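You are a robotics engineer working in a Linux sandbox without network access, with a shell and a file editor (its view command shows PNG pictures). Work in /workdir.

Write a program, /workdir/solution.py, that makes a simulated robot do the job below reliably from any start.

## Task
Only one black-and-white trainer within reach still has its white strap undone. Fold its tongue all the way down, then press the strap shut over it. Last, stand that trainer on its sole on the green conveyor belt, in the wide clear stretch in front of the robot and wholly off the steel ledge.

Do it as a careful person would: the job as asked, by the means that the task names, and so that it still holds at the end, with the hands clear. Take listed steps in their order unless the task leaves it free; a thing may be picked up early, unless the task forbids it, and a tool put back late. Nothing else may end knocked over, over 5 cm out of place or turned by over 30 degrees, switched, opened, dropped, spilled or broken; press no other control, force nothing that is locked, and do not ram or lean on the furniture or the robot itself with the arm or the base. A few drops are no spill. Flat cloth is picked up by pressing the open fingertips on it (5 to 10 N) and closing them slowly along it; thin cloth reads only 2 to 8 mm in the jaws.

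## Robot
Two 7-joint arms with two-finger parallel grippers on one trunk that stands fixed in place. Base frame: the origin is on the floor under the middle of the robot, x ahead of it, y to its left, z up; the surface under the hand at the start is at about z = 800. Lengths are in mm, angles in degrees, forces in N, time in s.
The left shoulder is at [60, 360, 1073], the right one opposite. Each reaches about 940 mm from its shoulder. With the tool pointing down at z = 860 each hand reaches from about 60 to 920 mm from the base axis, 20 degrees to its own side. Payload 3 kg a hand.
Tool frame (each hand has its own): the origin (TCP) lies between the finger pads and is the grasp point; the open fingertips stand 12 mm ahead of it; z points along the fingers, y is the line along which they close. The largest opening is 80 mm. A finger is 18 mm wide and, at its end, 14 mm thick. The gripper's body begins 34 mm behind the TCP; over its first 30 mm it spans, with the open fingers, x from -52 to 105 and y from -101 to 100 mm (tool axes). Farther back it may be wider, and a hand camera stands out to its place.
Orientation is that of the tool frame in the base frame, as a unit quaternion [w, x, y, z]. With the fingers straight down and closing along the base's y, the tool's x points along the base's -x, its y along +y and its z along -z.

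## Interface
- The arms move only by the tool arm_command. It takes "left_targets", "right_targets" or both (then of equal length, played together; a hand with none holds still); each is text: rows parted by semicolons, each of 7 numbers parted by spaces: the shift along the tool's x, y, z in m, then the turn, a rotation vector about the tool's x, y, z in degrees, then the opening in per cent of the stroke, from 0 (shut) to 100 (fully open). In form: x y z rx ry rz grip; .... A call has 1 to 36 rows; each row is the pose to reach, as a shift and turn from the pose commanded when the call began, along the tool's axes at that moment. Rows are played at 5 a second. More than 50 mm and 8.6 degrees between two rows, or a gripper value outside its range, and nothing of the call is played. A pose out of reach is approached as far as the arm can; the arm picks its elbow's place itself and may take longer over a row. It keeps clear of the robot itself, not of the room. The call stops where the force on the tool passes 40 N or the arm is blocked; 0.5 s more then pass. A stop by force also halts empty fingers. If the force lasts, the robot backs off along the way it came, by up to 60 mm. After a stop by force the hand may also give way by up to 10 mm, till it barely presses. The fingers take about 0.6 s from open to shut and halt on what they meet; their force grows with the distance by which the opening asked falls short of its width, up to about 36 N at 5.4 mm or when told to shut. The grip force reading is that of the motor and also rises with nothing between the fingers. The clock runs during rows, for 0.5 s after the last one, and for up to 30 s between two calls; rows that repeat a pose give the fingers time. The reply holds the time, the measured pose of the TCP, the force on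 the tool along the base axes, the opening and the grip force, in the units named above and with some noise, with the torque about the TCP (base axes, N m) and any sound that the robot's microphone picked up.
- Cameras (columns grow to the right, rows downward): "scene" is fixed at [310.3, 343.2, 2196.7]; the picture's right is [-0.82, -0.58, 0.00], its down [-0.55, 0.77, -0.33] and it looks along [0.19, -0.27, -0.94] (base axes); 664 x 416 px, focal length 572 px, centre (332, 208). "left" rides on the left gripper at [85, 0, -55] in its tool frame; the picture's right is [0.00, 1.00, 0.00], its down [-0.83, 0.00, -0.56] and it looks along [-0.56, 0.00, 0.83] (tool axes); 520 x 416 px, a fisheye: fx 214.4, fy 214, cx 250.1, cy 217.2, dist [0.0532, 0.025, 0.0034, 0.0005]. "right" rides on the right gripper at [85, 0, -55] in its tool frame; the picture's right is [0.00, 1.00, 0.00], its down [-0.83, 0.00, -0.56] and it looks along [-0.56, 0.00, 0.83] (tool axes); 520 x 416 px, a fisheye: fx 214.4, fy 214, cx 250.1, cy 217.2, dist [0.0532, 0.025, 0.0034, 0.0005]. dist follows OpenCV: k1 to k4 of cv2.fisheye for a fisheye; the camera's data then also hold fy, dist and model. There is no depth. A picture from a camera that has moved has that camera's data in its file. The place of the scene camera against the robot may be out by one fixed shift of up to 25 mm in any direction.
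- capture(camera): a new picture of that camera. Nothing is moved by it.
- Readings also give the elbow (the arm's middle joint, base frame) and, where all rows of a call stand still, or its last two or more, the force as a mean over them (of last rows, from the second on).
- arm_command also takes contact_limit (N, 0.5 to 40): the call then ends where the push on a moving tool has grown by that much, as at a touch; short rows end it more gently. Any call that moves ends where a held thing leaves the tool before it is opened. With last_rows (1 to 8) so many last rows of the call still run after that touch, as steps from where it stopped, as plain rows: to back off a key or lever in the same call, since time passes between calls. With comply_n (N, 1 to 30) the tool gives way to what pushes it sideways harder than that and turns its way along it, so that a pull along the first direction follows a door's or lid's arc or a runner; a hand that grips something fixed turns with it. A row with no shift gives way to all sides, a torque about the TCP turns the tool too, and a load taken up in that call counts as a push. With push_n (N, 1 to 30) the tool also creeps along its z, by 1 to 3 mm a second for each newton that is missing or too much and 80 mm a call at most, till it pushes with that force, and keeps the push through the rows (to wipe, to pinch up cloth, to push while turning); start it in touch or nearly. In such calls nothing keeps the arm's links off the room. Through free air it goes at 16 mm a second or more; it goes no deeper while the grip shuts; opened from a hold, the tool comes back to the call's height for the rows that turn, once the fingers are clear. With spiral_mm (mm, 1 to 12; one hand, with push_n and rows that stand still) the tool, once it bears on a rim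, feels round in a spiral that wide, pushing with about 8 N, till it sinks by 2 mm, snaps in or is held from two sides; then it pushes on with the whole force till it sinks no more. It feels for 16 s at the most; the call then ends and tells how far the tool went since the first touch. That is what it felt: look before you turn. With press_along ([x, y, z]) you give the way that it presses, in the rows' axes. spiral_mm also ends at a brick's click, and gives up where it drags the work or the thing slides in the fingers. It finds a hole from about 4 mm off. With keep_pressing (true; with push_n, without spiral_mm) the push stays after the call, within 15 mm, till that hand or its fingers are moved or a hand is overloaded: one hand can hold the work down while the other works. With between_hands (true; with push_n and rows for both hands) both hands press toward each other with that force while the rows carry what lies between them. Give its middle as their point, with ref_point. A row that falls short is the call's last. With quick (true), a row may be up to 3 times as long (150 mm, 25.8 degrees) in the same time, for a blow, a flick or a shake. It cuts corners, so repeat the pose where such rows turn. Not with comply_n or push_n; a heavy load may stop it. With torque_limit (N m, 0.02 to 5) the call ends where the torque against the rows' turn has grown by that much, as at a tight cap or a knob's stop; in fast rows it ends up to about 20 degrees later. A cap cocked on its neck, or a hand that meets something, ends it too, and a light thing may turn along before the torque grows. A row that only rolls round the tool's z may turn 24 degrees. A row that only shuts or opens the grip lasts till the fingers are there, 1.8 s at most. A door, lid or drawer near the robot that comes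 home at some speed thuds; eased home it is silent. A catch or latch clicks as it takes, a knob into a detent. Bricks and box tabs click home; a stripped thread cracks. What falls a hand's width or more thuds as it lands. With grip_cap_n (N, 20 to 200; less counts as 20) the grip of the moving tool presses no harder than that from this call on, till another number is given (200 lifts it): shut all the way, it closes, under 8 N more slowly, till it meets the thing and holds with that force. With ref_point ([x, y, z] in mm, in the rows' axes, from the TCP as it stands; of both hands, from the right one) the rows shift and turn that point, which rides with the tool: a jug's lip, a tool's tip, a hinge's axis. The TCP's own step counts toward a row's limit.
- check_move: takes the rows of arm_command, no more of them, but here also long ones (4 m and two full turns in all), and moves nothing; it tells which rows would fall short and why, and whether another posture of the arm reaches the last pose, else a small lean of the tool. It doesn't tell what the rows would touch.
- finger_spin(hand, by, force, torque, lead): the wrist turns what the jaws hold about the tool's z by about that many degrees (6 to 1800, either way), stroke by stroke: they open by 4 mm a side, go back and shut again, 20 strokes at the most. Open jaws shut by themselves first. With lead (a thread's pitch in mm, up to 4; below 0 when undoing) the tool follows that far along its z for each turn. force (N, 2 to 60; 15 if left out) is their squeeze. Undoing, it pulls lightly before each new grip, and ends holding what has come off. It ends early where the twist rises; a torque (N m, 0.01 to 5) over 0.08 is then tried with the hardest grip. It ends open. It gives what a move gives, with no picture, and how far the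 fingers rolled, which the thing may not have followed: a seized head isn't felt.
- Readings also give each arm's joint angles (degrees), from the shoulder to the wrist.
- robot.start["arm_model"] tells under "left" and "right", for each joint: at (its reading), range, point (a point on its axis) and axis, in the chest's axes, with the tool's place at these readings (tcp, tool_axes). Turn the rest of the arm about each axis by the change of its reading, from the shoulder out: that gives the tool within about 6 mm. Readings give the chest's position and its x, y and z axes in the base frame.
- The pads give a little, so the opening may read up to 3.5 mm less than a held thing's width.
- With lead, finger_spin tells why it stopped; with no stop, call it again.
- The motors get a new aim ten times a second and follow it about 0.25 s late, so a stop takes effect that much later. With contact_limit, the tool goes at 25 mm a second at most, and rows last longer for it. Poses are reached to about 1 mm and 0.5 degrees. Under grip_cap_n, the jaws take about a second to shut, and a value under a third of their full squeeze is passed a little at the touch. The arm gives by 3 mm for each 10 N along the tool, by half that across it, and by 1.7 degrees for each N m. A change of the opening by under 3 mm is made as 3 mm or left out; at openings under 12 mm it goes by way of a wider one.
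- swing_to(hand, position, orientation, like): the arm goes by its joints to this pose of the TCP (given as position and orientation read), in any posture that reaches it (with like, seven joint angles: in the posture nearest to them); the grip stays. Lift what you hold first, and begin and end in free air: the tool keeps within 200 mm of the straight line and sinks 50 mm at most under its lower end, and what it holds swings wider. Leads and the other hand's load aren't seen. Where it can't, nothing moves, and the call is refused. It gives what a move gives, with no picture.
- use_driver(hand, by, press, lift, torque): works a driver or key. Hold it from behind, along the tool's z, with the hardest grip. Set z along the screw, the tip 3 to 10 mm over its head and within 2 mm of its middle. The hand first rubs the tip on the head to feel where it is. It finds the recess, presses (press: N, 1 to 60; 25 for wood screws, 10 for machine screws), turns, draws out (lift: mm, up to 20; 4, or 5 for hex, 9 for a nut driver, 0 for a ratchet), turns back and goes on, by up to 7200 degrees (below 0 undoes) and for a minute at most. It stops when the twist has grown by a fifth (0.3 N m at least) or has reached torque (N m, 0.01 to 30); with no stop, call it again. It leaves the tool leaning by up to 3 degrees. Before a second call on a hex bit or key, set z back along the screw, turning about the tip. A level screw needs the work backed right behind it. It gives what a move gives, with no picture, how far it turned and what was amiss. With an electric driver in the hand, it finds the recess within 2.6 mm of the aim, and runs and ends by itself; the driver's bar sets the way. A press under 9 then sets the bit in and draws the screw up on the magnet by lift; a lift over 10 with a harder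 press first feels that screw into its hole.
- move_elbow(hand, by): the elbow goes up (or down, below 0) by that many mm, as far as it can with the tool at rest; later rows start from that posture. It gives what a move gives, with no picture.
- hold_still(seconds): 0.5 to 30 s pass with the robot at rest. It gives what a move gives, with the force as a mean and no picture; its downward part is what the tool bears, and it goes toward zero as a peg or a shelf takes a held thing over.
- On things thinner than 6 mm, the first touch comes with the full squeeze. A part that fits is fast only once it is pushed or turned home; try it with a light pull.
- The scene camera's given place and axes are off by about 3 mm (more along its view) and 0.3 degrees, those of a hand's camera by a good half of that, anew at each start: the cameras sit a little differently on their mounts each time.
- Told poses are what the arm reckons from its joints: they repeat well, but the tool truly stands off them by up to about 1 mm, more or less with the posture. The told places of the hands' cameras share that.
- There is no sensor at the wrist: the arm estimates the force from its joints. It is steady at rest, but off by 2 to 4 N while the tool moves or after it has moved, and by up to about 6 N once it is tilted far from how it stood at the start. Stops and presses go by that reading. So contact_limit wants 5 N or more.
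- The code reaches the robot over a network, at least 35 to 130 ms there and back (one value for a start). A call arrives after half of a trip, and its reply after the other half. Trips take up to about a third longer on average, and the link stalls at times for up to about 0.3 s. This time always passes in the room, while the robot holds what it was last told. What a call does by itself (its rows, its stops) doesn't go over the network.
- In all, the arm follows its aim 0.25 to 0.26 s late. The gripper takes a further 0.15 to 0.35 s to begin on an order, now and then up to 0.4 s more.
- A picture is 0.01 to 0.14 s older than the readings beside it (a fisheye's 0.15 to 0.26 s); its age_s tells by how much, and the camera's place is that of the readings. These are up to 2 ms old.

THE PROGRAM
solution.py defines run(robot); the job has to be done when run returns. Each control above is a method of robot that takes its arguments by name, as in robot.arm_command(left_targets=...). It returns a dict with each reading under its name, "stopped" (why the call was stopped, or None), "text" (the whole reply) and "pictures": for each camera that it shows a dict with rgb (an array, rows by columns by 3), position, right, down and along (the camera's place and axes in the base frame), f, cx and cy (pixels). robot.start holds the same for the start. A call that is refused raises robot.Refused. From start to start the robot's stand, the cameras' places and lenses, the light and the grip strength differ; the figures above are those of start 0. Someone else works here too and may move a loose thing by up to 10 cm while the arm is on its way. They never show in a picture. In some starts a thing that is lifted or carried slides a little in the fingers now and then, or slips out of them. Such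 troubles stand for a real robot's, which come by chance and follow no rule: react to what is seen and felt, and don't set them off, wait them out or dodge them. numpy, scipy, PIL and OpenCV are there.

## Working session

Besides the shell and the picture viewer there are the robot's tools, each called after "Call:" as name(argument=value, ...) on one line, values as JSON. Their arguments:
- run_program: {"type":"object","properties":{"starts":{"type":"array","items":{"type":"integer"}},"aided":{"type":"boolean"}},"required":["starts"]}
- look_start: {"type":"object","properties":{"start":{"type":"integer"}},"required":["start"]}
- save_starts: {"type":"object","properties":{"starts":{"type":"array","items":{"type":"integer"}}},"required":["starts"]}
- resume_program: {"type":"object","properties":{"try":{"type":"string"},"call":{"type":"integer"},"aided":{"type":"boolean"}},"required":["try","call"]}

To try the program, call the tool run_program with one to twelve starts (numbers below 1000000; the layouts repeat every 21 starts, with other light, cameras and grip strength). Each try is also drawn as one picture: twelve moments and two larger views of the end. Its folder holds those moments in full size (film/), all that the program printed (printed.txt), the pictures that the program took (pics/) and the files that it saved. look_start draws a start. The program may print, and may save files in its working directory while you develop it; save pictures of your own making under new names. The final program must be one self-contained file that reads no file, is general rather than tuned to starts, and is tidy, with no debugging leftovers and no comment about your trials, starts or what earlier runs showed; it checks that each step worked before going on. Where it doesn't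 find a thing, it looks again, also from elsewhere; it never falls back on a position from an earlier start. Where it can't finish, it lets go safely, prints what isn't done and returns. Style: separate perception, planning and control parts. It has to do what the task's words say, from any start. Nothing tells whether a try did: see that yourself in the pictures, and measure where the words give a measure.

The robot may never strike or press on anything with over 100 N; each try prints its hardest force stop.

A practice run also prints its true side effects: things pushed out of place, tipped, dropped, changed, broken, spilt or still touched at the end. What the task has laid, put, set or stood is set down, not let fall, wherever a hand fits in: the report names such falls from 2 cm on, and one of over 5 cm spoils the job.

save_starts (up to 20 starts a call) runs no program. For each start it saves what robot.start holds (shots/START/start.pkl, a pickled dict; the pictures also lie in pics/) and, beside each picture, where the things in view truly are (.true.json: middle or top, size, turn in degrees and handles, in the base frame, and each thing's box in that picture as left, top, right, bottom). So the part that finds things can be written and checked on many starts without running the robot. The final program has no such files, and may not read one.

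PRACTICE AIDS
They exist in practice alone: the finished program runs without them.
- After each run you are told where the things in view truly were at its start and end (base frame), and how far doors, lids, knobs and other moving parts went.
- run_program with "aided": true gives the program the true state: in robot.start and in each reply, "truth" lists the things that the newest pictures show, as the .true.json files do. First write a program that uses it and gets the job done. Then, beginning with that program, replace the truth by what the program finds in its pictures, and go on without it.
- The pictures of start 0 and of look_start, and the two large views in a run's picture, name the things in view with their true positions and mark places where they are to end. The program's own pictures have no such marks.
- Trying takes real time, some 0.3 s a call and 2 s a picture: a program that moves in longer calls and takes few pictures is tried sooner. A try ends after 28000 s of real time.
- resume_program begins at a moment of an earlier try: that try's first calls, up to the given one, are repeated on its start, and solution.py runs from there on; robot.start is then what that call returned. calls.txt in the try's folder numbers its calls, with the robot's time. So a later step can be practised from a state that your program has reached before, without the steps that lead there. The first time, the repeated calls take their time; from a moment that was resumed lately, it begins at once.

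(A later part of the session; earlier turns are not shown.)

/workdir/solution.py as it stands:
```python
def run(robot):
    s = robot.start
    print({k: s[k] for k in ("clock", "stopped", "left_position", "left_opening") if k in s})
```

Call:
resume_program(try="036_start77123", call=43)

```text
start 77123: the program ran to its end; ended at 90 s after 0 calls; force stops 0; side effects: shoe a outer is still touched; shoe a inner is still touched; picture: runs/039_start77123/film.png
truly, at the start (base frame, mm): shoe tongue middle [510.0, -11.0, 898.0], turned to 35.0 degrees (shut 0.0, open 75.0); hook-and-loop strap middle [484.0, -52.0, 891.0], turned to 60.0 degrees (shut 0.0, open 88.0); medium black-and-white left trainer middle [502.0, -8.0, 853.0], turned -115.0 degrees; conveyor belt top [850.0, 30.0, 800.0], turned -90.0 degrees; outer side of the collar middle [662.0, 276.0, 874.0], turned to -0.0 degrees (shut 0.0, open 28.0); strap end middle [701.0, 276.0, 873.0], turned to -0.0 degrees (shut 0.0, open 70.0); shoe tongue middle [691.0, 307.0, 882.0], turned to -0.0 degrees (shut 0.0, open 75.0); hook-and-loop strap middle [698.0, 326.0, 887.0], turned to -0.0 degrees (shut 0.0, open 88.0); inner side of the collar middle [657.0, 334.0, 874.0], turned to -0.0 degrees (shut 0.0, open 28.0); inner side of the collar middle [649.0, 364.0, 874.0], turned to -0.0 degrees (shut 0.0, open 28.0); hook-and-loop strap middle [687.0, 380.0, 887.0], turned to -0.0 degrees (shut 0.0, open 88.0); shoe tongue middle [677.0, 397.0, 882.0], turned to -0.0 degrees (shut 0.0, open 75.0); large black-and-white right trainer middle [696.0, 308.0, 855.0], turned -86.0 degrees; medium shoe form middle [478.0, 210.0, 855.0], turned -67.0 degrees; medium shoe form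 middle [478.0, 210.0, 848.0], turned -67.0 degrees; strap end middle [492.0, -35.0, 946.0], turned to 48.0 degrees (shut 0.0, open 70.0)
truly, at the end (base frame, mm): shoe tongue middle [591.0, 30.0, 881.0], turned to -0.0 degrees (shut 0.0, open 75.0); hook-and-loop strap middle [592.0, 11.0, 885.0], turned to -0.0 degrees (shut 0.0, open 88.0); medium black-and-white left trainer middle [595.0, 28.0, 853.0], turned -108.0 degrees; conveyor belt top [850.0, 30.0, 800.0], turned -90.0 degrees; inner side of the collar middle [553.0, 12.0, 873.0], turned to -0.0 degrees (shut 0.0, open 28.0); outer side of the collar middle [571.0, 66.0, 872.0], turned to -0.0 degrees (shut 0.0, open 28.0); medium shoe form middle [478.0, 210.0, 855.0], turned -67.0 degrees; medium shoe form middle [478.0, 210.0, 848.0], turned -67.0 degrees; medium shoe form middle [478.0, 210.0, 841.0], turned -67.0 degrees; medium shoe form middle [478.0, 210.0, 834.0], turned -67.0 degrees; medium shoe form middle [478.0, 210.0, 827.0], turned -67.0 degrees; medium shoe form middle [478.0, 210.0, 820.0], turned -67.0 degrees; outer side of the collar middle [662.0, 276.0, 874.0], turned to -0.0 degrees (shut 0.0, open 28.0); strap end middle [701.0, 276.0, 873.0], turned to -0.0 degrees (shut 0.0, open 70.0); small shoe form middle [459.0, 275.0, 838.0], turned -84.0 degrees; small shoe form middle [459.0, 275.0, 831.0], turned -84.0 degrees
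truly, parts that move: shoe tongue turns from 0 (shut) to 75 (open) degrees: 35 at the start, 35 to 35 on the way, 35 at the end; hook-and-loop strap turns from 0 (shut) to 88 (open) degrees: 60 at the start, 60 to 60 on the way, 60 at the end; outer side of the collar turns from 0 (shut) to 28 (open) degrees: -0 at the start, -0 to -0 on the way, -0 at the end; strap end turns from 0 (shut) to 70 (open) degrees: -0 at the start, -0 to -0 on the way, -0 at the end; shoe tongue turns from 0 (shut) to 75 (open) degrees: -0 at the start, -0 to -0 on the way, -0 at the end; hook-and-loop strap turns from 0 (shut) to 88 (open) degrees: -0 at the start, -0 to -0 on the way, -0 at the end; inner side of the collar turns from 0 (shut) to 28 (open) degrees: -0 at the start, -0 to -0 on the way, -0 at the end; inner side of the collar turns from 0 (shut) to 28 (open) degrees: -0 at the start, -0 to -0 on the way, -0 at the end
{'clock': 90.4, 'stopped': None, 'left_position': [575.7, 34.6, 888.3], 'left_opening': 65.5}
```

Call:
resume_program(try="036_start502", call=42)

```text
start 502: the program ran to its end; ended at 90 s after 0 calls; force stops 0; side effects: shoe a outer is still touched; shoe a inner is still touched; picture: runs/040_start502/film.png
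truly, at the start (base frame, mm): shoe tongue middle [510.0, -11.0, 898.0], turned to 35.0 degrees (shut 0.0, open 75.0); hook-and-loop strap middle [484.0, -52.0, 891.0], turned to 60.0 degrees (shut 0.0, open 88.0); medium black-and-white left trainer middle [502.0, -8.0, 853.0], turned -115.0 degrees; conveyor belt top [850.0, 30.0, 800.0], turned -90.0 degrees; strap end middle [492.0, -35.0, 946.0], turned to 48.0 degrees (shut 0.0, open 70.0); hook-and-loop strap middle [697.0, 326.0, 887.0], turned to -0.0 degrees (shut 0.0, open 88.0); shoe tongue middle [691.0, 307.0, 882.0], turned to -0.0 degrees (shut 0.0, open 75.0); outer side of the collar middle [662.0, 276.0, 874.0], turned to -0.0 degrees (shut 0.0, open 28.0); inner side of the collar middle [657.0, 334.0, 874.0], turned to -0.0 degrees (shut 0.0, open 28.0); inner side of the collar middle [649.0, 364.0, 874.0], turned to -0.0 degrees (shut 0.0, open 28.0); hook-and-loop strap middle [687.0, 380.0, 887.0], turned to -0.0 degrees (shut 0.0, open 88.0); strap end middle [701.0, 276.0, 873.0], turned to -0.0 degrees (shut 0.0, open 70.0); shoe tongue middle [677.0, 397.0, 882.0], turned to -0.0 degrees (shut 0.0, open 75.0); outer side of the collar middle [642.0, 422.0, 874.0], turned to -0.0 degrees (shut 0.0, open 28.0); strap end middle [681.0, 430.0, 873.0], turned to -0.0 degrees (shut 0.0, open 70.0); small shoe form middle [446.0, -276.0, 845.0], turned -84.0 degrees
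truly, at the end (base frame, mm): shoe tongue middle [497.0, -5.0, 880.0], turned to -0.0 degrees (shut 0.0, open 75.0); hook-and-loop strap middle [496.0, -25.0, 885.0], turned to -0.0 degrees (shut 0.0, open 88.0); medium black-and-white left trainer middle [501.0, -8.0, 853.0], turned -115.0 degrees; conveyor belt top [850.0, 30.0, 800.0], turned -90.0 degrees; inner side of the collar middle [458.0, -19.0, 872.0], turned to -0.0 degrees (shut 0.0, open 28.0); outer side of the collar middle [482.0, 33.0, 872.0], turned to -0.0 degrees (shut 0.0, open 28.0); strap end middle [517.0, 20.0, 871.0], turned to -0.0 degrees (shut 0.0, open 70.0); medium shoe form middle [478.0, 210.0, 855.0], turned -67.0 degrees; medium shoe form middle [478.0, 210.0, 848.0], turned -67.0 degrees; medium shoe form middle [478.0, 210.0, 841.0], turned -67.0 degrees; medium shoe form middle [478.0, 210.0, 834.0], turned -67.0 degrees; medium shoe form middle [478.0, 210.0, 827.0], turned -67.0 degrees; medium shoe form middle [478.0, 210.0, 820.0], turned -67.0 degrees; small shoe form middle [459.0, 275.0, 838.0], turned -84.0 degrees; small shoe form middle [459.0, 275.0, 831.0], turned -84.0 degrees; small shoe form middle [459.0, 275.0, 825.0], turned -84.0 degrees
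truly, parts that move: shoe tongue turns from 0 (shut) to 75 (open) degrees: 35 at the start, 35 to 35 on the way, 35 at the end; hook-and-loop strap turns from 0 (shut) to 88 (open) degrees: 60 at the start, 60 to 60 on the way, 60 at the end; strap end turns from 0 (shut) to 70 (open) degrees: 48 at the start, 48 to 48 on the way, 48 at the end; hook-and-loop strap turns from 0 (shut) to 88 (open) degrees: -0 at the start, -0 to -0 on the way, -0 at the end; shoe tongue turns from 0 (shut) to 75 (open) degrees: -0 at the start, -0 to -0 on the way, -0 at the end; outer side of the collar turns from 0 (shut) to 28 (open) degrees: -0 at the start, -0 to -0 on the way, -0 at the end; inner side of the collar turns from 0 (shut) to 28 (open) degrees: -0 at the start, -0 to -0 on the way, -0 at the end; inner side of the collar turns from 0 (shut) to 28 (open) degrees: -0 at the start, -0 to -0 on the way, -0 at the end
{'clock': 90.4, 'stopped': None, 'left_position': [478.3, 2.9, 886.8], 'left_opening': 66.6}
```

Call:
resume_program(try="036_start311", call=44)

```text
start 311: the program ran to its end; ended at 93 s after 0 calls; force stops 0; side effects: shoe a outer is still touched; shoe a inner is still touched; picture: runs/041_start311/film.png
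truly, at the start (base frame, mm): shoe tongue middle [510.0, -11.0, 898.0], turned to 35.0 degrees (shut 0.0, open 75.0); hook-and-loop strap middle [484.0, -52.0, 891.0], turned to 60.0 degrees (shut 0.0, open 88.0); medium black-and-white left trainer middle [502.0, -8.0, 853.0], turned -115.0 degrees; conveyor belt top [850.0, 30.0, 800.0], turned -90.0 degrees; medium shoe form middle [478.0, 210.0, 855.0], turned -67.0 degrees; strap end middle [492.0, -35.0, 946.0], turned to 48.0 degrees (shut 0.0, open 70.0); medium shoe form middle [478.0, 210.0, 848.0], turned -67.0 degrees; small shoe form middle [446.0, -276.0, 845.0], turned -84.0 degrees; outer side of the collar middle [482.0, 33.0, 872.0], turned to -0.0 degrees (shut 0.0, open 28.0); medium shoe form middle [478.0, 210.0, 841.0], turned -67.0 degrees; small shoe form middle [446.0, -276.0, 838.0], turned -84.0 degrees; medium shoe form middle [478.0, 210.0, 834.0], turned -67.0 degrees; small shoe form middle [446.0, -276.0, 831.0], turned -84.0 degrees; medium shoe form middle [472.0, -353.0, 849.0], turned -89.0 degrees; outer side of the collar middle [662.0, 276.0, 874.0], turned to -0.0 degrees (shut 0.0, open 28.0); medium shoe form middle [478.0, 210.0, 827.0], turned -67.0 degrees
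truly, at the end (base frame, mm): shoe tongue middle [702.0, 63.0, 887.0], turned to -0.0 degrees (shut 0.0, open 75.0); hook-and-loop strap middle [707.0, 44.0, 891.0], turned to -0.0 degrees (shut 0.0, open 88.0); medium black-and-white left trainer middle [705.0, 61.0, 860.0], turned -98.0 degrees; conveyor belt top [850.0, 30.0, 800.0], turned -90.0 degrees; inner side of the collar middle [668.0, 39.0, 882.0], turned to -0.0 degrees (shut 0.0, open 28.0); outer side of the collar middle [676.0, 95.0, 882.0], turned to -0.0 degrees (shut 0.0, open 28.0); strap end middle [714.0, 93.0, 877.0], turned to -0.0 degrees (shut 0.0, open 70.0); outer side of the collar middle [662.0, 276.0, 874.0], turned to -0.0 degrees (shut 0.0, open 28.0); strap end middle [701.0, 276.0, 873.0], turned to -0.0 degrees (shut 0.0, open 70.0); shoe tongue middle [691.0, 307.0, 882.0], turned to -0.0 degrees (shut 0.0, open 75.0); medium shoe form middle [478.0, 210.0, 855.0], turned -67.0 degrees; medium shoe form middle [478.0, 210.0, 848.0], turned -67.0 degrees; large black-and-white right trainer middle [696.0, 308.0, 855.0], turned -86.0 degrees; medium shoe form middle [478.0, 210.0, 841.0], turned -67.0 degrees; medium shoe form middle [478.0, 210.0, 834.0], turned -67.0 degrees; medium shoe form middle [478.0, 210.0, 827.0], turned -67.0 degrees
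truly, parts that move: shoe tongue turns from 0 (shut) to 75 (open) degrees: 35 at the start, -0 to 35 on the way, -0 at the end; hook-and-loop strap turns from 0 (shut) to 88 (open) degrees: 60 at the start, -0 to 60 on the way, -0 at the end; strap end turns from 0 (shut) to 70 (open) degrees: 48 at the start, -0 to 48 on the way, -0 at the end; outer side of the collar turns from 0 (shut) to 28 (open) degrees: -0 at the start, -0 to -0 on the way, -0 at the end; outer side of the collar turns from 0 (shut) to 28 (open) degrees: -0 at the start, -0 to -0 on the way, -0 at the end; outer side of the collar turns from 0 (shut) to 28 (open) degrees: -0 at the start, -0 to -0 on the way, -0 at the end; inner side of the collar turns from 0 (shut) to 28 (open) degrees: -0 at the start, -0 to -0 on the way, -0 at the end; inner side of the collar turns from 0 (shut) to 28 (open) degrees: -0 at the start, -0 to -0 on the way, -0 at the end
{'clock': 92.8, 'stopped': None, 'left_position': [677.6, 66.3, 886.1], 'left_opening': 69.9}
```

```bash
cd /workdir; cp dev/final_v2.py solution.py; rm -rf __pycache__; md5sum solution.py runs/037_start888888/solution.py; wc -l solution.py
```

```text
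2e142937677350171b5b3490802ea9c2  solution.py
2e142937677350171b5b3490802ea9c2  runs/037_start888888/solution.py
725 solution.py
```

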